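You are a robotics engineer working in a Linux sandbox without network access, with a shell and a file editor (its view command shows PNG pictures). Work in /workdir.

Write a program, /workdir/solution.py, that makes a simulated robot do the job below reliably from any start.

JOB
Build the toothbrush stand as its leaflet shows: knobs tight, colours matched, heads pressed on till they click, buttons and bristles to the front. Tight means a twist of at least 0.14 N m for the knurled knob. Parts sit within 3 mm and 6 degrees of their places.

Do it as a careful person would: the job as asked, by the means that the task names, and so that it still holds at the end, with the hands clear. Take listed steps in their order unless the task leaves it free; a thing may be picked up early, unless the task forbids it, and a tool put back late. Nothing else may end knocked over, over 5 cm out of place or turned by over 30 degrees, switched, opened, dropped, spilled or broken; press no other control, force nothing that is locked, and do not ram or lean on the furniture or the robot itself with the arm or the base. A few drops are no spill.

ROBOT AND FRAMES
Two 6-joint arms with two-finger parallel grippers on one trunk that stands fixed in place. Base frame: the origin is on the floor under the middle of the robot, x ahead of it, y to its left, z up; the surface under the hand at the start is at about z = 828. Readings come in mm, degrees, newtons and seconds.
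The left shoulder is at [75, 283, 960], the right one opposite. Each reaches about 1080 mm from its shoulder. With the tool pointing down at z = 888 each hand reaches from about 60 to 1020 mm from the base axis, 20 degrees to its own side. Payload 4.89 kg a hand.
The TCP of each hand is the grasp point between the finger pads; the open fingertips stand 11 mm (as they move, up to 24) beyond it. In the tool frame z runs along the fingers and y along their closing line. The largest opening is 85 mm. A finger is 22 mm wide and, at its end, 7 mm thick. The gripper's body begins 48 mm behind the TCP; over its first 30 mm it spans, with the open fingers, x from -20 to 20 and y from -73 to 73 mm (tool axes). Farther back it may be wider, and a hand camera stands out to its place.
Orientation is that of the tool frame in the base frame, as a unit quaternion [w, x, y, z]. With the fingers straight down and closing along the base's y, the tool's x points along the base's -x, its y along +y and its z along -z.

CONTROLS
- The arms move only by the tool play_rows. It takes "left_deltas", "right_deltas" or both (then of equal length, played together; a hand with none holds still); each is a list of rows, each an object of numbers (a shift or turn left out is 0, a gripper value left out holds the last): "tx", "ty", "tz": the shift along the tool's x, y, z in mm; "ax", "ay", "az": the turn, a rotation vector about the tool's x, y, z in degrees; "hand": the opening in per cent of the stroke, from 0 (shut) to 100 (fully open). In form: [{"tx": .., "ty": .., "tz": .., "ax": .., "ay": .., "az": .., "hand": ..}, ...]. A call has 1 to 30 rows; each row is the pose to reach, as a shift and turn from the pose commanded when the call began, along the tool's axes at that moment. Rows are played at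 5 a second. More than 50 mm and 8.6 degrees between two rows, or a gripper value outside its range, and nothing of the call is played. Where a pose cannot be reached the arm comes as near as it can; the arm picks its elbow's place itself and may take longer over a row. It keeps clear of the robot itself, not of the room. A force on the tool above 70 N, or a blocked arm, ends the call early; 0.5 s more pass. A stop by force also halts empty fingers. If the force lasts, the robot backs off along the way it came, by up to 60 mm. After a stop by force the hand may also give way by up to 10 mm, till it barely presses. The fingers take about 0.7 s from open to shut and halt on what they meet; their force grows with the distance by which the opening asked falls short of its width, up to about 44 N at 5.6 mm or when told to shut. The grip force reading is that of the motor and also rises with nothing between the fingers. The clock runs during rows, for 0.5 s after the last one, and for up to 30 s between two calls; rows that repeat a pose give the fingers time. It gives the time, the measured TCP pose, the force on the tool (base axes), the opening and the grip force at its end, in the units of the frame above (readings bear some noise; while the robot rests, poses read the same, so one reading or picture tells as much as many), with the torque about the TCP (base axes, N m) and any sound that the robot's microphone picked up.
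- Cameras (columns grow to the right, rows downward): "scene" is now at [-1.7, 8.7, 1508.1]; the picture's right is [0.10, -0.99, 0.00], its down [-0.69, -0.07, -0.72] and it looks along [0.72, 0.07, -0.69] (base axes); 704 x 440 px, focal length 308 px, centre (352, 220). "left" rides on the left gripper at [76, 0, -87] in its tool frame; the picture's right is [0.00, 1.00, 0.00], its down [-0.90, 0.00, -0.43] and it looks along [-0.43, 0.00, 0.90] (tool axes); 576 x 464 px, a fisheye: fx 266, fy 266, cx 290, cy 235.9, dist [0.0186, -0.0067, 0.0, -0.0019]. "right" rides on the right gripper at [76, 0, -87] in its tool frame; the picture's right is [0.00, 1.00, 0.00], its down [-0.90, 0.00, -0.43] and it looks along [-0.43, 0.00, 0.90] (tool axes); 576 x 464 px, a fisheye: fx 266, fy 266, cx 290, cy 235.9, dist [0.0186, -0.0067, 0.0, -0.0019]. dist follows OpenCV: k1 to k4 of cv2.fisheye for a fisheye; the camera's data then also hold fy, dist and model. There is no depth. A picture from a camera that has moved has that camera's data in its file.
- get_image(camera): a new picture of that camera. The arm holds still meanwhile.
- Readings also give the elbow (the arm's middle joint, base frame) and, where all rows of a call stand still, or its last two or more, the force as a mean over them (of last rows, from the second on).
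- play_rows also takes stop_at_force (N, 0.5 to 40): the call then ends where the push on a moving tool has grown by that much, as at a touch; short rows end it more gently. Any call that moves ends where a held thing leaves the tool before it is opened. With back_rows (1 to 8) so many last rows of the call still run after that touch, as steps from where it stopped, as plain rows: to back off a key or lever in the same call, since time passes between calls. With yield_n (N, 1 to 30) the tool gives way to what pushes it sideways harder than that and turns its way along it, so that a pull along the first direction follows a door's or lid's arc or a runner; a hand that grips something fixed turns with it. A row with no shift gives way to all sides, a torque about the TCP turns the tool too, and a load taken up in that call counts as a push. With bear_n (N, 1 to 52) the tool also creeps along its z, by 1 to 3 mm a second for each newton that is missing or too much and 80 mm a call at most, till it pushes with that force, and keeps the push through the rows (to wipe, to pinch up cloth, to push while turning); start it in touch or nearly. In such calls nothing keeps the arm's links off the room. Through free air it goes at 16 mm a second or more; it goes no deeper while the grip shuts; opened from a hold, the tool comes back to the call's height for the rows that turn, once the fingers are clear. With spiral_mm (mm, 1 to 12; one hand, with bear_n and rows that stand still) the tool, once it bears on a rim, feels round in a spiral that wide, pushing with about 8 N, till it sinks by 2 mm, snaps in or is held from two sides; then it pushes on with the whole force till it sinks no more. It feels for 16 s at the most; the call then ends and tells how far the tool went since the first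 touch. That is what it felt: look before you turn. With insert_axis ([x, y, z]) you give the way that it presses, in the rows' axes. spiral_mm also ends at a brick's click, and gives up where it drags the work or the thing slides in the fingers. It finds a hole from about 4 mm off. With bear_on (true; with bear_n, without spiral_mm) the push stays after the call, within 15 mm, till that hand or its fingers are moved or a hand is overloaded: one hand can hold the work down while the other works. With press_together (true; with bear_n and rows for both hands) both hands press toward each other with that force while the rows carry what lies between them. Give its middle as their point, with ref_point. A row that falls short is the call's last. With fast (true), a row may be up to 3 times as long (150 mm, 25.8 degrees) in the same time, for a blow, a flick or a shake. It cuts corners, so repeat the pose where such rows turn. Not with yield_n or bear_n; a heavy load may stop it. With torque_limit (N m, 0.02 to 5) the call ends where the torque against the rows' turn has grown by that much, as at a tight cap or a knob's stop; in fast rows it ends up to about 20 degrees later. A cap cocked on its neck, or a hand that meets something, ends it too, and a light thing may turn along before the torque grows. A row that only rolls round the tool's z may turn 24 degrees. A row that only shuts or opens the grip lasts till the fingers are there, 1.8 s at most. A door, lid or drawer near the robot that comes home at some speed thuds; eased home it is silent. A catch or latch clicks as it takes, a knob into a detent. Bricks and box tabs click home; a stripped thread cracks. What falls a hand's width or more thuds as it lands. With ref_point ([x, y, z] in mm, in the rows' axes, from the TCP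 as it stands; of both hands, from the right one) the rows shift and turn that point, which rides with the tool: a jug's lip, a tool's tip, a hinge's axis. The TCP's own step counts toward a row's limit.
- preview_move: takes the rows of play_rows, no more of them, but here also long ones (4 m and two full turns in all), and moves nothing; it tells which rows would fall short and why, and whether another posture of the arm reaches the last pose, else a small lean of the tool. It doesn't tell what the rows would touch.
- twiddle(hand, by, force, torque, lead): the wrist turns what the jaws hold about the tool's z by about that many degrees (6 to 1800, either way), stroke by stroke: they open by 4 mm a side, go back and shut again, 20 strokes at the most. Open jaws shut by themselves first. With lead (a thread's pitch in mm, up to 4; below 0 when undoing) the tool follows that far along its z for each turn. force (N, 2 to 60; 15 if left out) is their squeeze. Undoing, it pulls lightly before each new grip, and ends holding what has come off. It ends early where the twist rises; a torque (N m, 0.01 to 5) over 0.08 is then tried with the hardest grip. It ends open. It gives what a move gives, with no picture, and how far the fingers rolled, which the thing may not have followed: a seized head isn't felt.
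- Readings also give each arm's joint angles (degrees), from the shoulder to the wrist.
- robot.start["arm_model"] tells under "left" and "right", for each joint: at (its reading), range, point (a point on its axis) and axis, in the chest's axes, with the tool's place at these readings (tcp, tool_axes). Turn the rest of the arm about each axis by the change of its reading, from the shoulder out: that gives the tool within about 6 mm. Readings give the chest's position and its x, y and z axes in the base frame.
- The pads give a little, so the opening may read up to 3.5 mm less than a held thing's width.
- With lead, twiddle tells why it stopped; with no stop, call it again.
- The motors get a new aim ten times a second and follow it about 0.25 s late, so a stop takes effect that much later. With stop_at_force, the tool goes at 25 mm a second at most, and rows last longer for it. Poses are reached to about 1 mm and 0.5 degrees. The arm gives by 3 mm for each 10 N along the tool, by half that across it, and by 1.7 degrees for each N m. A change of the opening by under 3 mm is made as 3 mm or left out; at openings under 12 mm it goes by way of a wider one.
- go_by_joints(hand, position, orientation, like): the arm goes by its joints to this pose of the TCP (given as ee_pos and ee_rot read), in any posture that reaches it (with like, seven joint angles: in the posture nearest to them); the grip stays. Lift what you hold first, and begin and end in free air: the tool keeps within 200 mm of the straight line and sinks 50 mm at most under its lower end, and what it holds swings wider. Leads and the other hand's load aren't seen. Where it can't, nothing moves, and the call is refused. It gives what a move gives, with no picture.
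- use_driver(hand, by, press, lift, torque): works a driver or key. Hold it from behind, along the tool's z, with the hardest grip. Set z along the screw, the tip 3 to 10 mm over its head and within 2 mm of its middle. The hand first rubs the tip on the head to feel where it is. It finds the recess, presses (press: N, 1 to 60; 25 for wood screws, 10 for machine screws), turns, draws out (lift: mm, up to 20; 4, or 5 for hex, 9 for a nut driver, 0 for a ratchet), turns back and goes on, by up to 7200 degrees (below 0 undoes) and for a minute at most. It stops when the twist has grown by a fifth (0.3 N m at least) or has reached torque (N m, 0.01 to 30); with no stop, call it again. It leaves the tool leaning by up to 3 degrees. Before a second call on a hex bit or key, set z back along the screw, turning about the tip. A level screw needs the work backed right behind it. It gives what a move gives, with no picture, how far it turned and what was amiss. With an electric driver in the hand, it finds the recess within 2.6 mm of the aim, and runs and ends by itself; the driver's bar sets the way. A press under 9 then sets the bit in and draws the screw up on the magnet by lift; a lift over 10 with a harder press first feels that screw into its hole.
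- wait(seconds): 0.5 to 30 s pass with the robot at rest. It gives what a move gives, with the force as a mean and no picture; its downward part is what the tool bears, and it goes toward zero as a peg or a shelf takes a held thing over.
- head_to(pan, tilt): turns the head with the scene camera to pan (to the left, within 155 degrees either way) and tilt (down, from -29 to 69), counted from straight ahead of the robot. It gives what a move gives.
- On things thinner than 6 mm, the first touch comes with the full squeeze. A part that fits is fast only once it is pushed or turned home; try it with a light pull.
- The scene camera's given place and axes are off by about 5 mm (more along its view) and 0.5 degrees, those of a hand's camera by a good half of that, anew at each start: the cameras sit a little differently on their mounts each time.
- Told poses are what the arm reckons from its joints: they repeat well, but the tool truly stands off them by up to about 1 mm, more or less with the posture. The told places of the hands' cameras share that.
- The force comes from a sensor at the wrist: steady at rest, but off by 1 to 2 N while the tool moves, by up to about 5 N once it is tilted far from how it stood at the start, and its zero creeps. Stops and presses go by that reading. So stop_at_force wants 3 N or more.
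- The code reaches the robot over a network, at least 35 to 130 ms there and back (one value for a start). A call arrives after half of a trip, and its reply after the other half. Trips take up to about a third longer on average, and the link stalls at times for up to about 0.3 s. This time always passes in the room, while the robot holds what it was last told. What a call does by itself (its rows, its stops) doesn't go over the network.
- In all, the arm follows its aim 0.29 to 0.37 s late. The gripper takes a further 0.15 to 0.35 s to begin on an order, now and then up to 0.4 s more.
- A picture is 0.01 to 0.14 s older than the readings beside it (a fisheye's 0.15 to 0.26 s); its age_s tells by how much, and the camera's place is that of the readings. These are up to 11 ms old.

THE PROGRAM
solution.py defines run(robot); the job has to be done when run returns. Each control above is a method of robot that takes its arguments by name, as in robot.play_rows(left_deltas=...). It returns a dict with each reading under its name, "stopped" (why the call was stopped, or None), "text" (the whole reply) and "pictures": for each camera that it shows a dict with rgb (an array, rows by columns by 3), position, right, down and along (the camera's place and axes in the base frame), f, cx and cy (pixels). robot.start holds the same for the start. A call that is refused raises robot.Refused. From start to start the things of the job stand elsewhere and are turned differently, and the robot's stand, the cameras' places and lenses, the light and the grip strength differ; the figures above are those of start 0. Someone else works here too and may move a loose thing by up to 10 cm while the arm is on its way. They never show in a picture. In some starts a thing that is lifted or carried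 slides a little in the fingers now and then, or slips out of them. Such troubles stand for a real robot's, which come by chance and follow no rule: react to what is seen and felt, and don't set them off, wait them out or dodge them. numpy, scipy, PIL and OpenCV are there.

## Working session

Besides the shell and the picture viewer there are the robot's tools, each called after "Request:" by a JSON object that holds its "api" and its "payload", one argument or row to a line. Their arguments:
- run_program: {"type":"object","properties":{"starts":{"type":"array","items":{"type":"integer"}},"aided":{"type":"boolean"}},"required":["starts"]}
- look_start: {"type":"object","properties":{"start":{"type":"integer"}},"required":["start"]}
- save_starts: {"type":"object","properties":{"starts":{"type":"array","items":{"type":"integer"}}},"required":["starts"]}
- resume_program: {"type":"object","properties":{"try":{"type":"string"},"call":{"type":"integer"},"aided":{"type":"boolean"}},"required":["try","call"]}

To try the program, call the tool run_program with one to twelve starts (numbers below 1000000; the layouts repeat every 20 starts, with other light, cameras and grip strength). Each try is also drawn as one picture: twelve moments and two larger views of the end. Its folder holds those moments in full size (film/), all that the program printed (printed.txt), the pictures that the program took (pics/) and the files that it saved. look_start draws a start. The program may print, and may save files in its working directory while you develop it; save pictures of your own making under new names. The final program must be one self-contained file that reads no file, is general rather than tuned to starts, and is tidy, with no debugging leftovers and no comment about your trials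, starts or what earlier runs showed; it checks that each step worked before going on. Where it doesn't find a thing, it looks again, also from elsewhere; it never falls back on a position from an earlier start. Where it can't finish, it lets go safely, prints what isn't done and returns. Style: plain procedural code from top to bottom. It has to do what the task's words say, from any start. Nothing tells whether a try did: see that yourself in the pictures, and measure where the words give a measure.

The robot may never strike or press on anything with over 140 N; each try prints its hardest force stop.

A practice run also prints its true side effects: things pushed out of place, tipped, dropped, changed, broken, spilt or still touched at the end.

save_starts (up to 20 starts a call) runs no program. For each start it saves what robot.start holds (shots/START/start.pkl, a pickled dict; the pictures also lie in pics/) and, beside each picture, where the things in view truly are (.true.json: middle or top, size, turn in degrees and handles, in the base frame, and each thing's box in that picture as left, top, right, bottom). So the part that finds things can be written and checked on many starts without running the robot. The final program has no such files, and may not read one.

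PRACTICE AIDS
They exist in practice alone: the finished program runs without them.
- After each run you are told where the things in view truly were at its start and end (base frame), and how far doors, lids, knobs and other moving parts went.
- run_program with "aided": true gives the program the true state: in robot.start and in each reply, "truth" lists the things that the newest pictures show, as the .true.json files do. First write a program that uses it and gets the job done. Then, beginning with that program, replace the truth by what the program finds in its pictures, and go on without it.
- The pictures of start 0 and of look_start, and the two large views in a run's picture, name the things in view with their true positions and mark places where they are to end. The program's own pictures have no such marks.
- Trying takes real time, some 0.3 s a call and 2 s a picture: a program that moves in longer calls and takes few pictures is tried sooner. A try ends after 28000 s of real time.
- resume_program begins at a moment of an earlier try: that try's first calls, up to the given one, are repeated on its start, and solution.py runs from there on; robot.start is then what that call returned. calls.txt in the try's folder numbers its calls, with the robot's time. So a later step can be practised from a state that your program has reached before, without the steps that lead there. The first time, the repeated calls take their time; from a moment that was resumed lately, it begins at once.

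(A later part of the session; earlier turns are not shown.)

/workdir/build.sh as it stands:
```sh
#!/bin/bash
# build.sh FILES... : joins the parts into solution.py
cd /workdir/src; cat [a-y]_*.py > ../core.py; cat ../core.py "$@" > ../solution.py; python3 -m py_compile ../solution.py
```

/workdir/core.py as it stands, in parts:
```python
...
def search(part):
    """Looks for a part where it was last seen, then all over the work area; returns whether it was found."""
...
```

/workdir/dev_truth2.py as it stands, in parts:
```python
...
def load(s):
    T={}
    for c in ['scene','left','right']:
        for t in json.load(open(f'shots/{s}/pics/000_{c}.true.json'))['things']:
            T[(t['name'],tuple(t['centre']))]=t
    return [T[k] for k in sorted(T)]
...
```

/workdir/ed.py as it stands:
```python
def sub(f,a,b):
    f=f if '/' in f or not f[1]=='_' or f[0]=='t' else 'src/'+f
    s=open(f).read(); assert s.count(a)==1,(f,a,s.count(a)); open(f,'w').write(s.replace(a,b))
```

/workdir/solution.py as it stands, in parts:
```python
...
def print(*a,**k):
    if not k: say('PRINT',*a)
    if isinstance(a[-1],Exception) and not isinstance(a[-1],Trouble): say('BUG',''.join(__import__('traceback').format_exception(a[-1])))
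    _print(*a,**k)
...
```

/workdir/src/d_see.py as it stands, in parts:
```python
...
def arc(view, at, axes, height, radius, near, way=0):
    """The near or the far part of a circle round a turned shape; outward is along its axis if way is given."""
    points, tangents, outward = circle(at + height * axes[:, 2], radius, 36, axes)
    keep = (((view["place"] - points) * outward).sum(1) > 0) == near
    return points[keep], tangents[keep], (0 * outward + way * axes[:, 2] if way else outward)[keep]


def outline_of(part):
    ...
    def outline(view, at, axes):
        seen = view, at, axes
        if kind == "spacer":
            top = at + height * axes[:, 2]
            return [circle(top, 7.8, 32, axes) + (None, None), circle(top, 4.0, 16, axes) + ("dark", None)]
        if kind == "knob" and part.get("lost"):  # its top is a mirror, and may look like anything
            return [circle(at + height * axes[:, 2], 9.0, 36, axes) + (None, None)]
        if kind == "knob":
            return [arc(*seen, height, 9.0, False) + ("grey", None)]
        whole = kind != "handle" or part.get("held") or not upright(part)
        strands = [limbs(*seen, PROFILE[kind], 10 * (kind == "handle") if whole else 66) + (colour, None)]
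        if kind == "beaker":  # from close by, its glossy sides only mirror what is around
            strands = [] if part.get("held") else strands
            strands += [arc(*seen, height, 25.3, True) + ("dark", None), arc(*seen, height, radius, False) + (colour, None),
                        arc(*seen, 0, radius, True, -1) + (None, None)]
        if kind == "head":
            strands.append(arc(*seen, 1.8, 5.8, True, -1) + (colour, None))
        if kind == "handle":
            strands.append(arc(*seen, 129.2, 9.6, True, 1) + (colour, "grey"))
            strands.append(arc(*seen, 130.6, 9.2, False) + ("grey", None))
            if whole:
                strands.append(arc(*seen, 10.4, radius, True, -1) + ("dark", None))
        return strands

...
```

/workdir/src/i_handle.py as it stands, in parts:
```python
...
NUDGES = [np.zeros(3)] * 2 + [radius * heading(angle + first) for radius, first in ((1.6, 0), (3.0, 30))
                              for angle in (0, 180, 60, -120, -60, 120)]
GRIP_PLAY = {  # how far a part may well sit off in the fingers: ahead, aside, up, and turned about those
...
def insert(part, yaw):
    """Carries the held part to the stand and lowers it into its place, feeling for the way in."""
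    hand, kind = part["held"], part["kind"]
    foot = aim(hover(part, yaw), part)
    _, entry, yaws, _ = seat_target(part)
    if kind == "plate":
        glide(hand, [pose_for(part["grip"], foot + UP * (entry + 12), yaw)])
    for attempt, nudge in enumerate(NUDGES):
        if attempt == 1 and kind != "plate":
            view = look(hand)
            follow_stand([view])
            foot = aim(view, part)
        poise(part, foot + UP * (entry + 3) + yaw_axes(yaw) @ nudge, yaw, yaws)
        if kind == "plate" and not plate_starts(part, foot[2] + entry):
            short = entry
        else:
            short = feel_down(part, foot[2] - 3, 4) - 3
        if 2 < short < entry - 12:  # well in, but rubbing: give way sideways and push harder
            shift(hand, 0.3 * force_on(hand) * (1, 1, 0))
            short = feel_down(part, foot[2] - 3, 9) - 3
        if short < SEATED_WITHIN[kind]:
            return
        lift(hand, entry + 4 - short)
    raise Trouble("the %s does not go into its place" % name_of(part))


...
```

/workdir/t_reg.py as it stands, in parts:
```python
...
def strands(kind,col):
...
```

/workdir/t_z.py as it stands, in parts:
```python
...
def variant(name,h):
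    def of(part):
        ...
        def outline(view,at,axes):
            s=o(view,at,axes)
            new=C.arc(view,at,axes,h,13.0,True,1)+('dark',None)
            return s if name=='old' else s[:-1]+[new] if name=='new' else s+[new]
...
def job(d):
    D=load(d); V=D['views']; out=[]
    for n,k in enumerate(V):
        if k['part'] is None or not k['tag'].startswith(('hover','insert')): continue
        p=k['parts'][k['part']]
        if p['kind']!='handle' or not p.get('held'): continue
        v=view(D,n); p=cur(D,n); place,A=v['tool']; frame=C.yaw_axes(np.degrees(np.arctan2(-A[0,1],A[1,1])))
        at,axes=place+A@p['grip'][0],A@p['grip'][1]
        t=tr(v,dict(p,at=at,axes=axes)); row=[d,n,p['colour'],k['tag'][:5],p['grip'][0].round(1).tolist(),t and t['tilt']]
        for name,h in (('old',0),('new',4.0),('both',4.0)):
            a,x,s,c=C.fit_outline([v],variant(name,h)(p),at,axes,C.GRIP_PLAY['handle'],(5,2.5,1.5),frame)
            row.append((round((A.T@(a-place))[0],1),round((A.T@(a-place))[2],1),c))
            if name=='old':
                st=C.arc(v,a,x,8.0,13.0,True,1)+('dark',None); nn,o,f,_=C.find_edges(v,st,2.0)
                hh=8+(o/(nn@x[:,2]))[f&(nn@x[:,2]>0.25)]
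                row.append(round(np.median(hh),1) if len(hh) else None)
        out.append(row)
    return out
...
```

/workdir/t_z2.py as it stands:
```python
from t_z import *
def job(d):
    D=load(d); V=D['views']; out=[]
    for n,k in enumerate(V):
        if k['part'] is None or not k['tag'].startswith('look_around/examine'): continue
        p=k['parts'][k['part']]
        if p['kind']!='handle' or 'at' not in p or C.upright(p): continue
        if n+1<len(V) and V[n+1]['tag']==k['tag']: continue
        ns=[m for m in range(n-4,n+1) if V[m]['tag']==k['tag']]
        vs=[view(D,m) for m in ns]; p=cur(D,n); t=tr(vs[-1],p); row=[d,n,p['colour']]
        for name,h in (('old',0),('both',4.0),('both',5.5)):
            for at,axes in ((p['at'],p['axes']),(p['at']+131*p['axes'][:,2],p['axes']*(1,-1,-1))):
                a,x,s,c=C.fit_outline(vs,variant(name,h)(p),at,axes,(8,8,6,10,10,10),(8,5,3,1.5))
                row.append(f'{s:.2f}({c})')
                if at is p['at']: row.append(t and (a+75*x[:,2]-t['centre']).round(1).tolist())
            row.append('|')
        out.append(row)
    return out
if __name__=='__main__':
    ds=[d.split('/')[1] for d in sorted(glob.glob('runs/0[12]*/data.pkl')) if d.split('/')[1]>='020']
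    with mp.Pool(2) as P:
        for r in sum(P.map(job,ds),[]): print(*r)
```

```bash
cd /workdir && sed -i "s/C.arc(view,at,axes,h,13.0,True,1)/C.arc(view,at,axes,h,13.6,True,1)/; s/(('old',0),('new',4.0),('both',4.0))/(('old',0),('new',5.5),('both',5.5))/" t_z.py && python3 t_z.py && python3 t_z2.py && python3 - <<'EOF'
import pickle,numpy as np
R=pickle.load(open('/workdir/v/R.pkl','rb'))
d=np.array([[x[8][0]-x[6][0],x[9][0]-x[6][0]] for x in R]); print(len(R),np.percentile(d,[0,2,10,50,90,98,100],axis=0).round(1).T)
EOF
```

```text
blue 16 h [2.95 4.05 4.6 ] | [-1.9 -1.4 -0.8  1.5  1.8] n45 | [-1.6 -1.5 -0.8  1.4  1.5] n46 | [-1.8 -1.5 -0.8  1.6  1.7] n61
pink 13 h [2.1  3.   4.92] | [-1.2 -1.  -0.3  1.3  3.7] n48 | [-1.2 -0.5 -0.2  1.   1.7] n54 | [-1.2 -0.7 -0.3  1.2  1.7] n63
green 13 h [2.82 3.6  4.68] | [-1.6 -1.3  0.   1.4  1.6] n51 | [-1.5 -1.1  0.1  1.1  1.5] n51 | [-1.6 -1.1  0.   1.4  1.6] n65
orange 10 h [2.7  3.55 4.12] | [-2.4 -0.9 -0.1  0.8  1.1] n60 | [-2.4 -0.7 -0.2  0.9  1. ] n60 | [-2.4 -0.7 -0.2  1.   1. ] n74
024_start106 67 blue hover [0.7, 0.0, 108.0] 1 (3.3, 102.9, 24.0) 2.2 (2.9, 102.9, 17.0) (3.2, 104.5, 35.0)
029_start126 39 orange hover [-0.5, 0.0, 108.0] 0 (-2.9, 110.2, 59.0) 3.9 (-2.9, 110.1, 58.0) (-2.9, 110.2, 74.0)
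029_start128 50 pink hover [0.9, 0.0, 108.0] 0 (4.6, 106.3, 37.0) 13.0 (0.8, 107.2, 57.0) (0.6, 107.2, 69.0)
029_start128 51 pink inser [4.6, 0.4, 106.3] 1 (9.7, 104.7, 42.0) None (1.2, 107.4, 59.0) (1.2, 107.4, 64.0)
028_start122 159 pink 0.63(294) [-0.1, -0.8, -0.4] 0.50(231) | 0.61(334) [-0.1, -0.9, -0.4] 0.43(236) | 0.67(368) [-0.1, -0.8, -0.3] 0.40(223) |
101 [[-8.5 -0.7 -0.4  0.   0.5  0.7  1.2]
 [-8.5 -0.5 -0.3  0.   0.3  0.4  1.2]]
```

```bash
cd /workdir && for s in 126 127 128 129 133 137 138 145; do echo "== $s"; awk '/INSTALL/{if(n>1)print name, n; name=$3" "$4; n=0} /poise miss/{n++} END{if(n>1)print name,n}' runs/029_start$s/out.txt | tr '\n' ';'; echo; grep -i "force" runs/029_start$s/printed.txt | head -2; done; awk '/INSTALL spacer/{f=1} /INSTALL plate/{exit} f' runs/029_start128/out.txt | cut -c1-170 | head -50
```

```text
== 126

== 127
orange handle 3;
== 128
pink handle 15;orange handle 2;
== 129
spacer 106.0 8;knob -106.0 2;blue head 4;
== 133

== 137
green head 4;
== 138
orange head 4;green head 2;
== 145
green head 4;
  80.3 INSTALL spacer -106.0 cpu 6
  80.3  plan ('left', [592.0, 429.0, 878.0, -75.0, 0.0], -30, [652.0, 131.0, 850.0], 0)
  84.7  find spacer True [591.8, 428.8, 831.4] err [-1.2, 0.8, -0.1] yaw -103.0 lean 0.0/0 0.96(46) v24
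  84.7  find beaker False [631.4, 233.3, 831.4] err [-1.6, 0.3, -0.1] yaw -76.0 lean 0.0/0  v24
  89.7  took True [591.5, 428.7, 878.0, -75.5, -0.0] F=[0.2, 0.0, -0.1] op=14.8
  98.5  stand True [655.3, 25.3, 849.9] -87.68 1.00(192)
  98.5  grip [0.1, 0.5, 45.4] err [-0.6, 1.4, 0.1] yaw -103.3 lean 0.3/0 0.81(30) 0.82(32) 0.37(14) 0.28(11) 0.95(35) v25
 102.2  poise miss [0.5, 0.2, 0.8] [650.1, 130.4, 972.0, -29.8, -0.2] F=[-0.1, 0.5, -0.2] op=14.8
 106.3  down 4 N left 3.4 [650.6, 131.2, 895.7, -29.8, -0.2] F=[0.2, -0.1, 0.6] op=14.8
 109.7  inspect spacer True True [0.2, 0.7, 0.0] err [-0.8, 0.8, 0.4] yaw -146.7 lean 0.0/0 z 0.1 0.62(30) v26
 109.7 INSTALL spacer 106.0 cpu 7
 109.7  plan ('left', [585.0, 299.0, 878.0, -15.0, 0.0], -15, [660.0, -81.0, 850.0], 0)
 112.6  find spacer True [585.0, 298.2, 831.4] err [-1.0, 0.2, -0.1] yaw -152.0 lean 0.0/0 0.94(45) 0.54(26) v27
 112.6  find beaker False [631.4, 233.3, 831.4] err [-1.6, 0.3, -0.1] yaw -76.0 lean 0.0/0  v27
 117.5  took True [584.3, 297.8, 879.0, -14.9, 0.5] F=[-0.1, 0.4, 0.1] op=15.6
 130.1  stand True [656.8, 25.3, 849.9] -87.71 1.00(192)
 130.1  grip [-1.0, 0.6, 46.8] err [0.1, 0.4, -0.5] yaw -153.0 lean 0.1/0 0.83(34) 0.66(27) 0.30(12) 0.26(10) 0.83(35) v28
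 131.3  poise miss [-0.1, 0.2, -0.5] [660.3, -81.3, 974.7, -15.4, 0.4] F=[-0.3, 0.2, -0.3] op=15.6
 135.6  down 4 N left 2.8 [661.1, -81.5, 896.5, -15.4, 0.4] F=[0.4, 0.2, 0.5] op=15.6
 139.2  inspect spacer True True [-0.4, -0.2, 0.0] err [-1.4, 1.1, 0.4] yaw -151.7 lean 0.0/0 z -0.4 0.69(33) v29
```

```bash
cd /workdir && python3 - <<'EOF'
from ed import sub
sub('d_see.py','''                strands.append(arc(*seen, 10.4, radius, True, -1) + ("dark", None))
''','''                strands += [arc(*seen, 10.4, radius, True, -1) + ("dark", None), arc(*seen, 5.5, 13.6, True, 1) + ("dark", None)]
''')
sub('d_see.py','''            if whole:
                strands += [arc(*seen, 10.4, radius, True, -1) + ("dark", None), arc(*seen, 5.5, 13.6, True, 1) + ("dark", None)]
''','''            if whole:  # both edges of the light ring above its foot
                strands.append(arc(*seen, 10.4, radius, True, -1) + ("dark", None))
                strands.append(arc(*seen, 5.5, 13.6, True, 1) + ("dark", None))
''')
EOF
awk '/INSTALL spacer 106/{f=1} /INSTALL plate/{exit} f' runs/029_start129/out.txt | cut -c1-170 | head -40; awk '/INSTALL blue head/{f=1} /INSTALL pink head/{exit} f' runs/029_start129/out.txt | cut -c1-170 | head -30;  awk '/INSTALL green head/{f=1} /INSTALL pink head/{exit} f' runs/029_start145/out.txt | cut -c1-170 | head -30
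```

```text
 108.0 INSTALL spacer 106.0 cpu 7
 108.0  plan ('left', [625.0, 422.0, 879.0, -0.0, 0.0], 0, [677.0, -38.0, 850.0], 0)
 111.2  find spacer True [625.7, 422.3, 831.7] err [-0.3, 0.3, 0.2] yaw 53.0 lean 0.0/0 0.96(46) v27
 111.2  find beaker True [666.5, 313.7, 831.7] err [0.5, -0.3, 0.2] yaw -81.0 lean 0.0/0 0.66(45) v27
 116.1  took True [625.9, 422.5, 878.8, -0.0, 0.2] F=[-0.2, 0.5, 0.1] op=14.8
 129.8  stand True [677.3, 67.6, 850.2] -90.6 1.00(192)
 129.8  grip [-0.0, 1.0, 45.8] err [-1.4, 1.1, 0.7] yaw 46.0 lean 0.2/0 0.89(34) 0.87(33) 0.29(11) 0.25(10) 0.78(31) v28
 131.1  poise miss [0.3, -0.0, -0.2] [676.0, -39.6, 973.6, -0.0, 0.2] F=[0.5, 0.2, 0.4] op=14.8
 132.3  down 4 N left 76.5 [675.8, -38.7, 969.4, -0.0, 0.2] F=[0.0, 0.9, -0.6] op=14.8
 133.4  stand True [677.1, 67.8, 850.2] -90.6 1.00(192)
 133.4  grip [0.0, 0.9, 45.7] err [-0.9, 1.2, 0.4] yaw 46.0 lean 0.3/0 0.68(26) 0.66(25) 0.32(12) 0.24(9) 0.82(31) v29
 134.7  poise miss [0.3, -0.4, -0.1] [675.9, -38.9, 973.5, -0.0, 0.2] F=[0.2, -0.3, -0.4] op=14.8
 136.4  down 4 N left 65.9 [676.2, -38.9, 958.8, -0.0, 0.2] F=[0.0, 0.6, -0.9] op=14.8
 138.8  poise miss [-0.3, 0.5, -0.7] [678.1, -39.8, 974.1, -0.0, 0.2] F=[-0.2, 0.2, -0.5] op=14.8
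 140.0  down 4 N left 78.6 [678.2, -39.9, 971.5, -0.0, 0.2] F=[-0.1, 0.2, 0.2] op=14.8
 142.3  poise miss [0.4, 0.5, -0.2] [674.2, -39.3, 973.6, 0.0, 0.2] F=[0.2, 0.3, -0.1] op=14.8
 143.5  down 4 N left 77.2 [675.1, -38.6, 970.1, 0.0, 0.1] F=[0.8, 0.7, 0.0] op=14.8
 145.7  poise miss [0.1, -0.4, -0.7] [676.9, -37.5, 974.1, -0.0, 0.2] F=[-0.2, 0.3, -0.3] op=14.8
 146.9  down 4 N left 77.5 [676.5, -37.7, 970.4, -0.0, 0.2] F=[-0.4, 0.6, -0.6] op=14.8
 149.2  poise miss [-0.1, 0.6, 0.4] [675.5, -40.9, 973.0, 0.0, 0.2] F=[0.2, 0.9, 0.1] op=14.8
 150.3  down 4 N left 78.9 [675.4, -40.7, 971.8, 0.0, 0.2] F=[0.7, 0.6, 0.5] op=14.8
 153.7  poise miss [-0.4, 0.2, -0.6] [677.4, -40.4, 974.0, 0.0, 0.2] F=[-0.5, 0.8, -0.5] op=14.8
 154.8  down 4 N left 78.6 [677.3, -40.5, 971.5, 0.0, 0.2] F=[0.4, 0.4, 1.1] op=14.8
 159.4  poise miss [0.4, -0.3, -0.5] [675.0, -37.6, 973.9, -0.0, 0.2] F=[0.7, 0.0, -0.9] op=14.8
 163.7  down 4 N left 3.5 [675.7, -38.3, 896.4, -0.0, 0.2] F=[0.4, -0.1, 0.9] op=14.8
 167.2  inspect spacer True True [-0.0, -0.0, 0.0] err [-1.1, -0.2, 0.7] yaw 45.4 lean 0.0/0 z -0.1 0.73(35) v30
 641.5 INSTALL blue head -67.5 cpu 23
 641.5  plan ('right', [644.0, -269.0, 888.0, 2.0, -10.0], -1, [678.0, 136.0, 993.0], 0)
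 645.4  find blue head True [643.2, -269.1, 831.7] err [-0.8, 0.9, -0.3] yaw 0.8 lean 0.0/0 0.91(52) 0.89(51) 0.18(10) v60
 650.4  took True [643.8, -269.8, 887.1, 2.0, -9.9] F=[-0.8, -0.3, 1.0] op=12.8
 665.0  stand True [678.1, 68.3, 850.2] -90.36 0.44(83)
 665.0  grip [10.0, 0.2, 54.1] err [-1.8, 1.1, 0.3] yaw 0.0 lean 0.4/1 0.75(43) v61
 665.0  aim [-0.6, -0.4, -0.0] 0.78(59)
 666.3  poise miss [-0.4, 0.4, 0.2] [678.9, 134.6, 1057.9, 0.0, -9.9] F=[-0.6, 0.1, 0.9] op=12.8
 667.5  down 4 N left 10.0 [679.1, 134.8, 1055.1, 0.0, -10.0] F=[-0.2, -0.3, 2.3] op=12.8
 668.7  stand True [678.4, 68.5, 850.2] -90.44 0.46(87)
 668.7  grip [9.9, 0.2, 53.6] err [-1.5, 1.3, 0.4] yaw -0.1 lean 0.2/0 0.79(45) v62
 668.7  aim [-0.7, -0.5, -0.0] 0.80(61)
 669.9  poise miss [-0.2, 0.3, -0.2] [679.0, 134.9, 1057.9, 0.0, -9.9] F=[-0.5, 0.1, -0.1] op=12.8
 671.1  down 4 N left 10.2 [678.9, 135.0, 1054.9, 0.0, -9.9] F=[-0.4, -0.4, 2.0] op=12.8
 673.4  poise miss [0.1, -0.0, -0.2] [680.3, 135.0, 1057.9, 0.1, -9.9] F=[-0.8, 0.0, 0.4] op=12.8
 674.6  down 4 N left 10.4 [680.3, 135.0, 1055.1, 0.1, -9.9] F=[-0.9, -0.1, 1.2] op=12.8
 676.8  poise miss [-0.0, -0.2, -0.6] [677.1, 135.8, 1058.3, -0.4, -10.0] F=[-0.4, -0.2, 0.2] op=12.8
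 678.4  down 4 N left 3.1 [677.1, 135.7, 1047.8, -0.4, -10.0] F=[-0.2, 0.4, 0.2] op=12.8
 680.1     > play_rows ['heard: snap']
 681.2  pressed [677.3, 136.3, 1034.9, -0.2, -10.2] F=[-0.2, -0.2, 3.0] op=12.8
 684.7  inspect blue head True True [-1.5, -0.0, -13.0] err [-0.6, 1.0, 0.2] yaw 0.6 lean 0.1/1 z -15.1 0.89(51) v63
 631.7 INSTALL green head 22.5 cpu 27
 631.7  plan ('right', [718.0, -147.0, 888.0, 0.0, 10.0], 170, [762.0, 69.0, 994.0], 0)
 638.8  find green head True [716.9, -146.5, 832.3] err [-0.1, 0.5, 0.3] yaw 0.1 lean 0.0/0 0.79(45) 0.79(45) v53
 645.3  took True [717.2, -146.4, 888.8, 0.0, 10.1] F=[-0.7, -0.7, 0.0] op=12.8
 659.2  stand True [758.1, 46.6, 850.8] 80.17 0.42(79)
 659.2  grip [-10.0, -0.8, 54.9] err [-0.1, -0.1, 0.8] yaw -0.4 lean 0.1/1 0.51(29) v54
 659.2  aim [-0.6, 0.1, -0.0] 0.58(44)
 660.5  poise miss [0.3, 0.0, -0.5] [761.0, 68.1, 1060.1, 170.1, 10.3] F=[-0.7, -0.7, 0.5] op=12.8
 662.0  down 4 N left 10.1 [761.0, 68.0, 1056.7, 170.1, 10.1] F=[-0.3, -0.6, 1.9] op=12.8
 663.1  stand True [758.2, 46.4, 850.8] 80.41 0.41(77)
 663.1  grip [-10.0, -1.2, 54.8] err [0.0, -0.0, 1.2] yaw 0.2 lean 0.2/1 0.52(28) v55
 663.1  aim [-0.5, 0.2, -0.0] 0.54(41)
 665.5  poise miss [0.2, -0.6, -0.7] [761.2, 68.2, 1060.2, 170.1, 10.3] F=[-1.0, -0.4, 0.9] op=12.8
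 666.7  down 4 N left 10.0 [760.8, 67.3, 1056.5, 170.1, 10.1] F=[-0.7, -0.8, 1.6] op=12.8
 671.1  poise miss [-0.2, -0.2, 0.0] [760.1, 68.1, 1059.5, 170.1, 10.1] F=[-0.5, -0.6, -0.1] op=12.8
 672.4  down 4 N left 10.1 [760.0, 68.4, 1056.6, 170.1, 10.1] F=[-0.7, -0.4, 0.6] op=12.8
 674.6  poise miss [-0.1, 0.1, 0.0] [763.2, 67.3, 1059.5, 170.1, 10.1] F=[-0.5, -0.7, 0.0] op=12.8
 676.2  down 4 N left 2.9 [763.0, 67.2, 1049.4, 170.1, 10.1] F=[-0.5, -0.4, -0.1] op=12.8
 678.0     > play_rows ['heard: snap']
 679.1  pressed [763.1, 67.4, 1037.0, 170.1, 10.3] F=[-0.8, -0.4, 3.2] op=12.8
 682.5  inspect green head True True [0.7, -0.1, -13.0] err [-0.4, 0.5, -0.2] yaw 0.4 lean 0.0/1 z -13.3 0.61(35) v56
```

```bash
cd /workdir && cat > t_z3.py <<'EOF'
import re,glob,numpy as np
H=[];LEFT={}
for f in sorted(glob.glob('runs/0[12]*/out.txt')):
    if f.split('/')[1]<'016': continue
    kind=None
    for l in open(f):
        w=l.split()
        if len(w)<2: continue
        if w[1]=='INSTALL': kind=w[3] if w[3] in('head','handle') else w[2]; downs=[]; miss=None
        m=re.search(r'stand True \[.*?\] (\S+)',l)
        if m: yaw=float(m.group(1))
        m=re.search(r'poise miss (\[.*?\]) (\[.*?\])',l)
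        if m: aim=np.array(eval(m.group(1)))+np.array(eval(m.group(2)))[:3]; downs.append(aim); po=True
        m=re.search(r'down (\d) N left (\S+) (\[.*?\])',l)
        if m and po: LEFT.setdefault(kind,[]).append(float(m.group(2))); last=np.array(eval(m.group(3))); po=False
        m=re.search(r'pressed (\[.*?\])',l)
        if m and downs:
            p=np.array(eval(m.group(1))); d=(p[:3]-downs[0])[:2]; c,s=np.cos(np.radians(yaw)),np.sin(np.radians(yaw))
            H.append((f.split('/')[1],len(downs),d@[c,s],d@[-s,c],p[3],p[4],yaw))
a=np.array([h[1:] for h in H]); print(len(a),'tries',np.bincount(a[:,0].astype(int)))
print('along',np.percentile(a[:,1],[5,25,50,75,95]).round(2),'across(back)',np.percentile(a[:,2],[5,25,50,75,95]).round(2))
for h in H:
    if h[1]>1: print(h[0],h[1],np.round(h[2:],1))
for k,v in LEFT.items(): print(k,np.unique(np.round(v),return_counts=True))
EOF
python3 t_z3.py
```

```text
119 tries [  0 100   6   0  13]
along [-1.02 -0.48 -0.08  0.29  0.66] across(back) [-1.87 -0.49  0.    0.35  0.72]
016_start26 4 [  0.5  -1.9 151.9  -0.2  62. ]
016_start26 4 [ 2.000e-01 -1.700e+00  1.523e+02  1.000e-01  6.190e+01]
016_start26 4 [  0.4  -1.5 151.3   0.4  61.7]
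016_start29 2 [ -0.7  -0.1  -1.  -10.8 -91. ]
023_start99 4 [  0.4  -1.9   1.8 -10.  -88.3]
023_start99 4 [  0.1  -1.    1.9 -20.5 -88.2]
023_start99 2 [  0.9   0.3   1.4 -10.  -88.3]
024_start102 4 [ -0.3  -1.7   2.2 -20.2 -88. ]
024_start106 2 [ -1.1  -0.6 152.   -0.4  61.8]
024_start106 4 [ -0.4  -2.  151.3   0.5  61.5]
025_start112 2 [ -1.1   0.    6.4  -0.5 -84.1]
025_start117 4 [   0.3   -2.4 -142.1    0.3  128.2]
025_start117 2 [-8.000e-01 -9.000e-01 -1.423e+02 -1.000e-01  1.279e+02]
025_start117 4 [   0.5   -2.3 -142.1   -0.3  127.8]
029_start129 4 [ -1.3  -1.2  -0.2 -10.2 -90.4]
029_start137 4 [  -0.9   -2.1 -142.1   -0.3  127.2]
029_start138 4 [-2.000e-01 -1.800e+00  1.907e+02  1.000e-01  1.003e+02]
029_start138 2 [  -0.2   -1.  -169.4   -0.2  100.4]
029_start145 4 [ -0.4  -1.9 170.1  10.3  80.4]
spacer (array([ 2.,  3.,  4.,  8., 14., 16., 18., 28., 29., 34., 37., 43., 65.,
       66., 70., 71., 73., 74., 76., 77., 78., 79.]), array([ 6, 56, 18,  1,  1,  1,  1,  1,  1,  1,  2,  1,  2,  2,  7,  7, 13,
        1,  2,  8,  5,  4]))
plate (array([-1., -0.,  1.]), array([ 2, 33,  1]))
knob (array([ 2.,  3.,  4.,  5.,  6.,  7.,  8.,  9., 12.]), array([ 3, 40, 16,  1,  1,  3,  6,  3, 14]))
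handle (array([ 1.,  2.,  3.,  4.,  5.,  6.,  8., 56., 57., 58., 59., 66., 68.]), array([ 7, 52, 47,  9,  7,  1,  2,  3,  2,  1,  1,  2, 13]))
head (array([ 0.,  1.,  2.,  3.,  4.,  8.,  9., 10., 11.]), array([ 1,  5, 41, 65,  7,  2,  7, 28,  8]))
beaker (array([2., 3., 4., 5., 6.]), array([ 2, 16, 12,  5,  4]))
```

```bash
cd /workdir && grep -c "left 7[0-4]\." runs/0[12]*/out.txt | grep -v ":0"; grep -h -A3 "left 6[56]\.\|left 5[6-9]\." runs/0[12]*/out.txt | grep "down\|^--" | cut -c1-100 | head -40
```

```text
runs/011_start17/out.txt:2
runs/020_start53/out.txt:14
runs/026_start111/out.txt:14
 455.0  down 4 N left 57.7 [851.9, 32.8, 1012.1, 52.7, -20.8] F=[-0.6, 0.2, 0.3] op=25.7
 457.2  down 9 N left 58.0 [851.0, 32.9, 1012.4, 52.7, -20.8] F=[0.3, -0.2, 1.4] op=25.7
 460.9  down 4 N left 57.8 [852.4, 33.1, 1012.0, 53.2, -20.8] F=[-0.6, -0.1, -0.1] op=25.7
 463.1  down 9 N left 57.8 [852.0, 32.7, 1012.0, 53.3, -20.9] F=[-0.5, 0.2, -0.2] op=25.7
 467.7  down 4 N left 58.0 [852.3, 33.5, 1012.2, 52.7, -20.9] F=[0.3, -0.3, 0.1] op=25.7
 470.0  down 9 N left 58.0 [852.1, 33.5, 1012.2, 52.7, -20.7] F=[-0.5, -0.7, -0.1] op=25.7
 475.3  down 4 N left 64.3 [850.9, 32.3, 1018.5, 52.7, -20.9] F=[-0.2, -0.6, -1.1] op=25.7
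 478.8  down 4 N left 57.8 [850.9, 33.5, 1012.0, 52.7, -20.8] F=[-0.8, -0.2, 0.0] op=25.7
 481.0  down 9 N left 57.8 [851.1, 33.5, 1012.0, 53.2, -20.6] F=[-0.1, -0.1, 1.0] op=25.7
 486.6  down 4 N left 57.8 [852.3, 33.2, 1012.0, 52.8, -20.5] F=[0.4, 0.7, 0.1] op=25.7
 488.9  down 9 N left 57.8 [852.2, 33.3, 1012.0, 52.7, -20.5] F=[0.5, 0.3, -0.1] op=25.7
 494.7  down 4 N left 3.0 [853.9, 35.0, 957.2, 52.8, -20.5] F=[-0.5, -0.2, 1.1] op=25.7
--
 517.8  down 4 N left 57.6 [847.2, -12.3, 1012.3, 52.9, -10.9] F=[-0.5, -0.5, 0.2] op=25.7
 520.0  down 9 N left 57.6 [846.9, -12.3, 1012.3, 52.9, -10.9] F=[-0.4, -0.5, 0.7] op=25.7
 523.7  down 4 N left 57.5 [847.1, -11.8, 1012.2, 52.8, -10.6] F=[-0.7, -0.2, -1.0] op=25.7
 526.0  down 9 N left 57.5 [846.8, -11.9, 1012.2, 52.8, -10.6] F=[-0.3, -0.3, 0.7] op=25.7
 531.8  down 4 N left 2.5 [848.3, -10.5, 957.3, 53.3, -10.5] F=[-0.9, -0.2, 0.3] op=25.7
--
 556.5  down 4 N left 57.2 [840.9, -55.0, 1012.4, 68.1, -10.7] F=[0.1, -0.5, 0.3] op=25.7
 558.7  down 9 N left 57.2 [840.9, -55.1, 1012.4, 68.1, -10.7] F=[-0.2, -0.8, 0.5] op=25.7
 563.2  down 4 N left 65.1 [839.1, -54.9, 1020.4, 67.6, -10.2] F=[-0.7, 0.2, 0.1] op=25.7
 567.8  down 4 N left 57.0 [840.8, -55.3, 1012.3, 68.0, -10.8] F=[0.1, 0.6, 0.5] op=25.7
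 570.0  down 9 N left 57.0 [840.7, -55.3, 1012.3, 68.0, -10.8] F=[-0.1, -0.6, 0.8] op=25.7
 574.4  down 4 N left 65.0 [839.1, -57.0, 1020.3, 68.0, -10.7] F=[-1.3, -0.3, -0.1] op=25.7
 577.7  down 4 N left 64.8 [838.7, -54.8, 1020.1, 67.7, -10.3] F=[-1.1, -0.4, 0.0] op=25.7
--
 584.7  down 4 N left 57.1 [840.7, -52.9, 1012.4, 68.1, -10.2] F=[-0.7, -0.5, -0.1] op=25.7
 586.9  down 9 N left 57.1 [840.4, -53.9, 1012.4, 68.1, -10.3] F=[-0.2, -0.2, 0.3] op=25.7
 591.2  down 4 N left 65.1 [839.1, -58.7, 1020.4, 67.7, -10.7] F=[-0.8, -0.1, 0.8] op=25.7
 594.5  down 4 N left 65.0 [838.4, -53.6, 1020.3, 68.1, -10.2] F=[-0.7, -0.1, 0.4] op=25.7
 597.8  down 4 N left 64.6 [840.4, -57.6, 1019.9, 68.2, -10.7] F=[-0.4, 0.4, 0.3] op=25.7
 603.5  down 4 N left 56.9 [841.4, -54.1, 1012.2, 67.7, -10.3] F=[-0.7, 0.4, 0.5] op=25.7
 605.7  down 9 N left 56.8 [841.3, -54.0, 1012.1, 67.7, -10.4] F=[-0.7, 0.2, 1.1] op=25.7
 610.1  down 4 N left 64.7 [838.1, -56.9, 1020.0, 68.2, -10.7] F=[-0.5, -0.9, -0.3] op=25.7
--
 637.1  down 4 N left 57.2 [841.2, -55.4, 1012.3, 67.7, -10.4] F=[0.0, 0.3, 0.7] op=25.7
 639.4  down 9 N left 57.2 [841.1, -55.4, 1012.3, 67.7, -10.3] F=[0.5, 0.0, 1.0] op=25.7
 643.0  down 4 N left 56.7 [841.2, -54.9, 1012.0, 68.4, -9.9] F=[0.6, 0.7, 0.5] op=25.7
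 645.3  down 9 N left 56.7 [841.2, -54.8, 1012.0, 68.2, -9.9] F=[-0.5, 0.0, 1.1] op=25.7
```

```bash
cd /workdir && python3 - <<'EOF'
from ed import sub
sub('i_handle.py','if 2 < short < entry - 12:','if 2 < short < entry - 10:')
sub('i_handle.py','for angle in (0, 180, 60, -120, -60, 120)]','for angle in (180, 0, 60, -120, -60, 120)]')
EOF
grep -B14 -m1 "left 7[0-4]\." runs/026_start111/out.txt | cut -c1-170; grep -B10 -m1 "left 7[0-4]\." runs/020_start53/out.txt | cut -c1-170; awk '/INSTALL knob -106/{f=1} /INSTALL knob 106/{exit} f' runs/029_start129/out.txt | cut -c1-170 | head -24
```

```text
 637.0  find spacer False 0.0  0.36(35) 0.20(29) 0.19(27) 0.28(40) 0.17(24) 0.36(35) v133
 637.0  lying spacer False 0.0    v133
 654.2  find spacer False 0.0  0.21(30) 0.20(29) 0.19(28) 0.17(25) 0.17(25) 0.12(18) v136
 654.2  lying spacer False 0.0    v136
 666.7  find spacer False 0.0  0.40(58) 0.42(61) 0.21(30) 0.31(45) v139
 666.7  lying spacer False 0.0    v139
 679.1  find spacer True [928.7, -250.6, 827.1] err [205.7, -473.6, -9.4] yaw -70.0 lean 0.0/0 0.32(46) 0.31(45) 0.45(65) 0.58(84) 0.31(45) 0.29(42) v142
 701.7  find spacer True [948.7, -215.6, 827.1] err [225.7, -438.6, -9.4] yaw -70.0 lean 0.0/0 0.29(52) 0.63(91) v147
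 701.7  examined True err [225.7, -438.6, -9.4] yaw -70.0 lean 0.0/0 [0.0, -0.0, 1.0]
 701.7  plan ('right', [947.0, -216.0, 874.0, 0.0, -20.0], 0, [773.0, -101.0, 850.0], 0)
 714.5  took True [947.1, -215.7, 874.1, -0.2, -19.9] F=[0.1, 1.1, 0.5] op=13.6
 722.3  stand True [775.3, 5.0, 849.6] -91.43 1.00(192)
 722.3  grip [15.8, 0.2, 48.2] err [50.2, -323.4, 96.0] yaw -70.0 lean 0.3/0 0.36(13) 0.39(14) 0.35(12) 0.29(10) 0.27(10) v148
 727.1  poise miss [0.4, -0.7, 0.1] [770.6, -100.6, 977.8, -0.1, -19.9] F=[-0.4, 1.4, -0.1] op=13.6
 728.4  down 4 N left 73.8 [771.1, -100.6, 971.2, -0.1, -19.9] F=[0.4, 1.8, 1.0] op=13.6
 104.2  down 4 N left 2.9 [727.9, 263.3, 896.4, -15.1, -0.3] F=[1.0, -0.4, 0.8] op=15.6
 107.6  inspect spacer True True [0.1, -0.4, 0.0] err [-1.1, 0.4, 0.6] yaw -170.1 lean 0.0/0 z -0.4 0.46(22) v26
 107.6 INSTALL spacer 106.0 cpu 8
 107.6  plan ('left', [631.0, 549.0, 875.0, -2.0, 0.0], 0, [742.0, 52.0, 850.0], 0)
 111.2  find spacer True [631.4, 546.2, 831.6] err [-0.6, 0.2, -0.9] yaw 113.0 lean 0.0/0 0.96(46) v27
 111.2  find beaker True [689.0, 364.8, 831.6] err [-1.0, -0.2, 0.1] yaw 42.0 lean 0.0/0 0.79(73) v27
 115.9  took True [630.9, 546.3, 879.1, -1.9, -0.3] F=[0.6, -0.3, 0.4] op=16.1
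 247.5  stand True [736.7, 158.0, 850.1] -86.11 1.00(192)
 247.5  grip [0.4, 0.0, 48.8] err [5.5, 0.9, -6.9] yaw 107.7 lean 0.4/0 0.47(19) v28
 248.8  poise miss [-0.5, -0.1, 0.3] [744.5, 52.0, 976.1, 0.2, -0.5] F=[0.8, -0.7, -0.3] op=16.1
 250.2  down 4 N left 71.0 [744.1, 52.2, 966.9, 0.2, -0.5] F=[0.5, -0.7, 1.2] op=16.1
 197.7 INSTALL knob -106.0 cpu 11
 197.7  plan ('left', [713.0, 380.0, 859.0, 15.0, 0.0], 15, [679.0, 174.0, 919.0], 0)
 201.8  find knob True [713.3, 379.9, 831.7] err [-0.7, -0.1, -0.3] yaw 0.0 lean 0.0/0 1.00(20) v35
 201.8  find beaker True [665.7, 313.6, 831.7] err [-0.3, -0.4, 0.2] yaw -81.0 lean 0.0/0 0.84(75) v35
 206.2  took True [713.9, 380.5, 858.9, 14.9, -0.0] F=[0.1, 0.3, 0.2] op=21.6
 214.4  stand True [679.0, 67.8, 850.2] -90.58 0.76(141)
 214.4  grip [0.6, 0.5, 26.2] err [-1.0, 0.4, 0.6] yaw -1.0 lean 0.3/1 1.00(19) v36
 215.7  poise miss [0.2, 0.4, 0.3] [680.7, 173.1, 953.6, 15.1, 0.2] F=[0.8, 0.5, 0.2] op=21.6
 216.9  down 4 N left 7.9 [680.8, 173.3, 949.8, 15.1, 0.2] F=[-0.1, 0.3, -0.8] op=21.6
 218.0  stand True [679.1, 67.7, 850.2] -90.6 0.70(125)
 218.0  grip [0.6, 0.6, 26.3] err [-1.2, 0.6, 0.8] yaw -0.9 lean 0.3/1 1.00(18) v37
 219.3  poise miss [0.3, -0.1, -0.1] [680.5, 173.2, 954.1, 14.9, -0.4] F=[0.7, 0.3, -1.4] op=21.6
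 220.7  down 4 N left 3.5 [680.3, 173.5, 945.5, 15.1, -0.4] F=[0.7, 0.4, 0.9] op=21.6
 230.6   roll 312 [680.6, 173.6, 945.7, -166.0, -0.2] F=[0.3, -0.1, -0.3] op=21.6 [-0.04, 0.03, 0.03] 17.1
 244.4   roll 312 [680.4, 173.9, 945.4, -165.9, -0.1] F=[0.4, 0.4, -0.2] op=21.6 [-0.08, 0.07, 0.01] 17.3
 257.3   roll 312 [679.9, 173.8, 944.1, -165.9, 0.1] F=[0.1, 1.4, -0.2] op=21.6 [-0.13, 0.0, 0.03] 17.2
 269.6   roll 312 [680.4, 174.0, 943.2, -166.1, -0.2] F=[0.2, 3.2, 0.1] op=21.6 [0.09, 0.02, 0.02] 17.1
 280.9   roll 312 [680.7, 173.7, 942.0, -165.9, -0.1] F=[0.2, -0.2, -0.3] op=21.6 [-0.05, 0.01, 0.03] 17.3
 292.4   roll 312 [680.1, 173.6, 941.5, -166.0, 0.0] F=[0.1, 0.6, -0.3] op=21.6 [-0.11, 0.03, 0.03] 16.4
 325.6     > twiddle ['fingers rolled: 278.0', 'strokes: 4', 'stopped: the twist at the wrist rose to the torque asked for']
 325.6     twiddled [680.0, 173.8, 940.8, -83.8, -0.2] F=[-0.1, 0.6, -0.2] op=33.2 [-0.09, -0.03, 0.02]
```

```bash
cd /workdir && grep -B8 -A28 -m1 "held thing left" runs/029_start128/out.txt | cut -c1-170; grep -B4 -A14 -m1 "not where it was" runs/029_start129/out.txt | cut -c1-170; ./build.sh dev.txt
```

```text
 131.3  poise miss [-0.1, 0.2, -0.5] [660.3, -81.3, 974.7, -15.4, 0.4] F=[-0.3, 0.2, -0.3] op=15.6
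 135.6  down 4 N left 2.8 [661.1, -81.5, 896.5, -15.4, 0.4] F=[0.4, 0.2, 0.5] op=15.6
 139.2  inspect spacer True True [-0.4, -0.2, 0.0] err [-1.4, 1.1, 0.4] yaw -151.7 lean 0.0/0 z -0.4 0.69(33) v29
 139.2 INSTALL plate 0.0 cpu 9
 139.2  plan ('left', [730.0, 321.0, 868.0, -85.0, 0.0], -88, [657.0, 25.0, 905.0], 0)
 143.5  find plate True [729.7, 320.7, 845.9] err [-0.3, 0.7, -0.1] yaw -0.4 lean 0.1/0 0.87(163) v30
 143.5  find beaker False [631.4, 233.3, 831.4] err [-1.6, 0.3, -0.1] yaw -76.0 lean 0.0/0  v30
 149.0  took True [729.8, 320.4, 868.6, -85.4, 0.5] F=[0.0, 0.6, -0.1] op=48.0
 154.4     > play_rows ['stopped in row 7 (left hand): the held thing left the tool; the commanded pose is now the measured one']
 154.4   ! travel the left hand was stopped: stopped in row 7 (left hand): the held thing left the tool; the commanded pose is now the measured one 
 154.4 PRINT Mishap: the left hand was stopped: stopped in row 7 (left hand): the held thing left the tool; the commanded pose is now the measured one
 154.4 RECOVER [721.3, 251.6, 917.4, -85.7, 0.3] F=[-0.1, 0.3, -0.3] op=12.8
 170.9  find plate True [701.8, 284.2, 846.9] err [-0.8, 1.1, 1.9] yaw -0.3 lean 8.1/10 0.92(518) v33
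 190.9  find plate True [702.0, 284.0, 845.4] err [-0.7, 1.0, 0.4] yaw -0.3 lean 9.5/10 0.79(740) v38
 190.9  examined True err [-0.7, 1.0, 0.4] yaw -0.3 lean 9.5/10 [-0.16, -0.02, 0.99]
 190.9  plan ('left', [700.0, 286.0, 868.0, -85.0, -10.0], -88, [657.0, 25.0, 905.0], 0)
 199.3  took True [700.7, 286.3, 868.0, -85.1, -9.8] F=[-0.2, 0.5, 0.6] op=48.4
 210.4  stand True [656.3, 24.5, 849.9] -87.71 0.90(157)
 210.4  grip [0.6, -0.1, 24.2] err [-0.5, -0.8, -1.4] yaw -0.3 lean 0.7/9 0.47(80) v39
 214.0  poise miss [0.2, -0.5, 0.2] [656.0, 28.5, 951.1, -87.2, -9.7] F=[-0.1, 0.7, 0.0] op=48.4
 215.3  down 3 N left -0.2 [655.9, 28.2, 942.1, -87.2, -9.7] F=[-0.2, 0.1, -0.3] op=48.4
 215.3  grip [0.8, -0.2, 24.7] err [-0.2, -0.1, -1.3] yaw -0.7 lean 1.2/9 0.59(100) v40
 217.1  down 4 N left 3.1 [656.4, 28.1, 929.4, -87.2, -9.7] F=[-0.3, 0.4, 0.6] op=48.4
 220.1  inspect plate True True [0.1, 0.7, 0.0] err [-0.7, 0.2, -0.1] yaw -0.7 lean 0.4/0 z -0.3 0.86(162) v41
 220.1 INSTALL knob -106.0 cpu 14
 220.1  plan ('left', [662.0, 345.0, 858.0, -0.0, 0.0], 0, [652.0, 130.0, 918.0], 0)
 224.3  find knob True [659.9, 345.0, 831.4] err [-0.1, -0.0, -0.6] yaw -5.0 lean 0.0/0 1.00(19) v42
 224.3  find beaker True [631.9, 232.2, 831.4] err [-1.1, -0.8, -0.1] yaw -76.0 lean 0.0/0 0.64(50) v42
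 228.7  took True [659.8, 345.1, 858.3, 0.1, -0.3] F=[0.1, 0.2, 0.1] op=21.6
 237.4  stand True [655.8, 25.7, 849.9] -87.78 0.78(140)
 237.4  grip [-0.1, 0.4, 26.2] err [0.1, 0.4, 0.2] yaw -5.6 lean 0.5/1 1.00(19) v43
 239.7  poise miss [0.5, -0.2, 0.4] [651.0, 131.5, 953.2, 0.1, -0.3] F=[-0.1, 0.2, -0.4] op=21.6
 241.2  down 4 N left 3.4 [651.0, 130.7, 945.0, 0.1, -0.3] F=[0.1, 0.3, 0.7] op=21.6
 251.7   roll 312 [651.0, 131.0, 945.3, -168.5, -0.5] F=[-0.4, -2.4, -0.1] op=21.6 [-0.09, 0.08, 0.03] 18.0
 264.5   roll 312 [651.9, 131.2, 944.7, -168.3, 0.0] F=[-0.1, 0.0, -2.8] op=21.6 [-0.07, -0.02, 0.0] 18.2
 276.3   roll 312 [651.1, 131.3, 943.9, -168.4, -0.0] F=[-0.2, -2.6, -0.1] op=21.6 [-0.03, 0.06, 0.02] 15.6
 288.1   roll 312 [651.3, 131.0, 943.1, -168.5, -0.1] F=[0.1, -2.5, -2.1] op=21.6 [-0.11, 0.0, 0.02] 16.6
 325.6     twiddled [680.0, 173.8, 940.8, -83.8, -0.2] F=[-0.1, 0.6, -0.2] op=33.2 [-0.09, -0.03, 0.02]
 326.9 INSTALL knob 106.0 cpu 13
 326.9  plan ('left', [658.0, 380.0, 859.0, -75.0, 0.0], -30, [678.0, -38.0, 919.0], 0)
 329.9  find knob False [658.1, 379.7, 831.7] err [-0.9, -0.3, -0.3] yaw -0.0 lean 0.0/0 0.30(6) v38
 329.9   ! take the knob is not where it was 
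 329.9 PRINT Mishap: the knob is not where it was
 329.9 RECOVER [658.3, 379.4, 893.9, -75.3, 0.2] F=[0.4, 0.6, 0.2] op=40.0
 345.7  find knob True [656.9, 379.3, 831.7] err [-2.1, -0.7, -0.3] yaw 0.0 lean 0.0/0 0.75(81) 0.75(81) 0.76(82) 0.23(25) v41
 366.5  find knob True [658.4, 379.7, 831.7] err [-0.6, -0.3, -0.3] yaw -0.0 lean 0.0/0 0.78(140) 0.24(44) 0.25(45) 0.19(35) v46
 366.5  examined True err [-0.6, -0.3, -0.3] yaw -0.0 lean 0.0/0 [-0.0, 0.0, 1.0]
 366.5  plan ('left', [658.0, 380.0, 859.0, -75.0, 0.0], -30, [678.0, -38.0, 919.0], 0)
 374.0  took True [659.1, 378.7, 858.8, -75.0, -0.0] F=[0.3, 0.4, 0.0] op=21.6
 387.0  stand True [677.9, 67.5, 850.2] -90.51 0.84(143)
 387.0  grip [1.1, -0.1, 27.0] err [0.3, 0.5, -0.1] yaw 0.1 lean 0.2/0 1.00(20) v47
 388.2  poise miss [0.1, 0.0, -0.6] [677.8, -39.0, 955.3, -29.9, -0.1] F=[0.3, 0.6, 0.0] op=21.6
 389.7  down 4 N left 3.0 [678.1, -38.8, 945.7, -29.9, -0.1] F=[-0.3, 0.4, 0.1] op=21.6
 401.3   roll 312 [677.3, -38.3, 945.7, -183.7, 0.1] F=[3.5, -0.3, -0.4] op=21.6 [-0.01, -0.02, 0.04] 16.8
 413.4   roll 312 [677.2, -38.5, 945.0, -183.7, 0.0] F=[-0.1, 0.3, -0.3] op=21.6 [-0.09, 0.01, 0.05] 16.9
 424.9   roll 312 [677.8, -38.6, 944.3, -183.6, -0.0] F=[3.0, 2.8, 0.0] op=21.6 [-0.12, 0.0, 0.04] 16.5
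```

```bash
cd /workdir && ls old; grep -n '"plate": (1\?[0-9]\.[05], 1\?[0-9]\.[05], 48' -r old | cut -c1-200; grep -n -i "plate" NOTES* notes* 2>/dev/null | head; grep -l "held thing left" runs/0*/out.txt | while read f; do grep -q DROPPED $f || { echo "== $f"; grep -B6 -m1 "held thing left" $f | grep "INSTALL\|took\|held thing" | cut -c1-150; }; done
```

```text
f_find_old.py
src1
src10
src11
src12
src2
src3
src4
src5
src6
src7
src8
src9
old/src4/a_head.py:39:    "spacer": (42.0, 5.0, 16.0), "plate": (10.0, 12.5, 48.0), "knob": (12.0, 15.0, 22.0),
old/src12/a_head.py:45:    "spacer": (42.0, 5.0, 16.0), "plate": (10.0, 12.5, 48.0), "knob": (12.0, 15.0, 22.0),
old/src9/a_head.py:42:    "spacer": (42.0, 5.0, 16.0), "plate": (10.0, 12.5, 48.0), "knob": (12.0, 15.0, 22.0),
old/src8/a_head.py:40:    "spacer": (42.0, 5.0, 16.0), "plate": (10.0, 12.5, 48.0), "knob": (12.0, 15.0, 22.0),
old/src11/a_head.py:45:    "spacer": (42.0, 5.0, 16.0), "plate": (10.0, 12.5, 48.0), "knob": (12.0, 15.0, 22.0),
old/src3/a_head.py:39:    "spacer": (42.0, 5.0, 16.0), "plate": (10.0, 12.5, 48.0), "knob": (12.0, 15.0, 22.0),
old/src5/a_head.py:39:    "spacer": (42.0, 5.0, 16.0), "plate": (10.0, 12.5, 48.0), "knob": (12.0, 15.0, 22.0),
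old/src6/a_head.py:40:    "spacer": (42.0, 5.0, 16.0), "plate": (10.0, 12.5, 48.0), "knob": (12.0, 15.0, 22.0),
old/src7/a_head.py:40:    "spacer": (42.0, 5.0, 16.0), "plate": (10.0, 12.5, 48.0), "knob": (12.0, 15.0, 22.0),
old/src10/a_head.py:42:    "spacer": (42.0, 5.0, 16.0), "plate": (10.0, 12.5, 48.0), "knob": (12.0, 15.0, 22.0),
== runs/009_start12/out.txt
     ['heard: thud', 'stopped in row 14 (right hand): the held thing left the tool; the commanded pose is now the measured one']
== runs/013_start13/out.txt
 110.2     > play_rows ['stops so far: 1, the hardest at 71 N', 'stopped in row 11 (left hand): the held thing left the tool; the commanded pose is no
== runs/017_start33/out.txt
 166.0     > play_rows ['stopped in row 10 (left hand): the held thing left the tool; the commanded pose is now the measured one']
== runs/022_start88/out.txt
 134.3 INSTALL plate 0.0 cpu 10
 144.8  took True [730.3, 318.8, 869.1, -85.2, 0.2] F=[0.0, 0.3, 0.6] op=47.9
 149.2     > play_rows ['stopped in row 8 (left hand): the held thing left the tool; the commanded pose is now the measured one']
== runs/025_start104/out.txt
 160.8 INSTALL plate 0.0 cpu 10
 172.8  took True [873.9, 298.8, 869.3, 88.7, 10.0] F=[-0.3, -0.5, 0.2] op=48.0
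 176.7     > play_rows ['stopped in row 6 (left hand): the held thing left the tool; the commanded pose is now the measured one']
== runs/029_start128/out.txt
 139.2 INSTALL plate 0.0 cpu 9
 149.0  took True [729.8, 320.4, 868.6, -85.4, 0.5] F=[0.0, 0.6, -0.1] op=48.0
 154.4     > play_rows ['stopped in row 7 (left hand): the held thing left the tool; the commanded pose is now the measured one']
```

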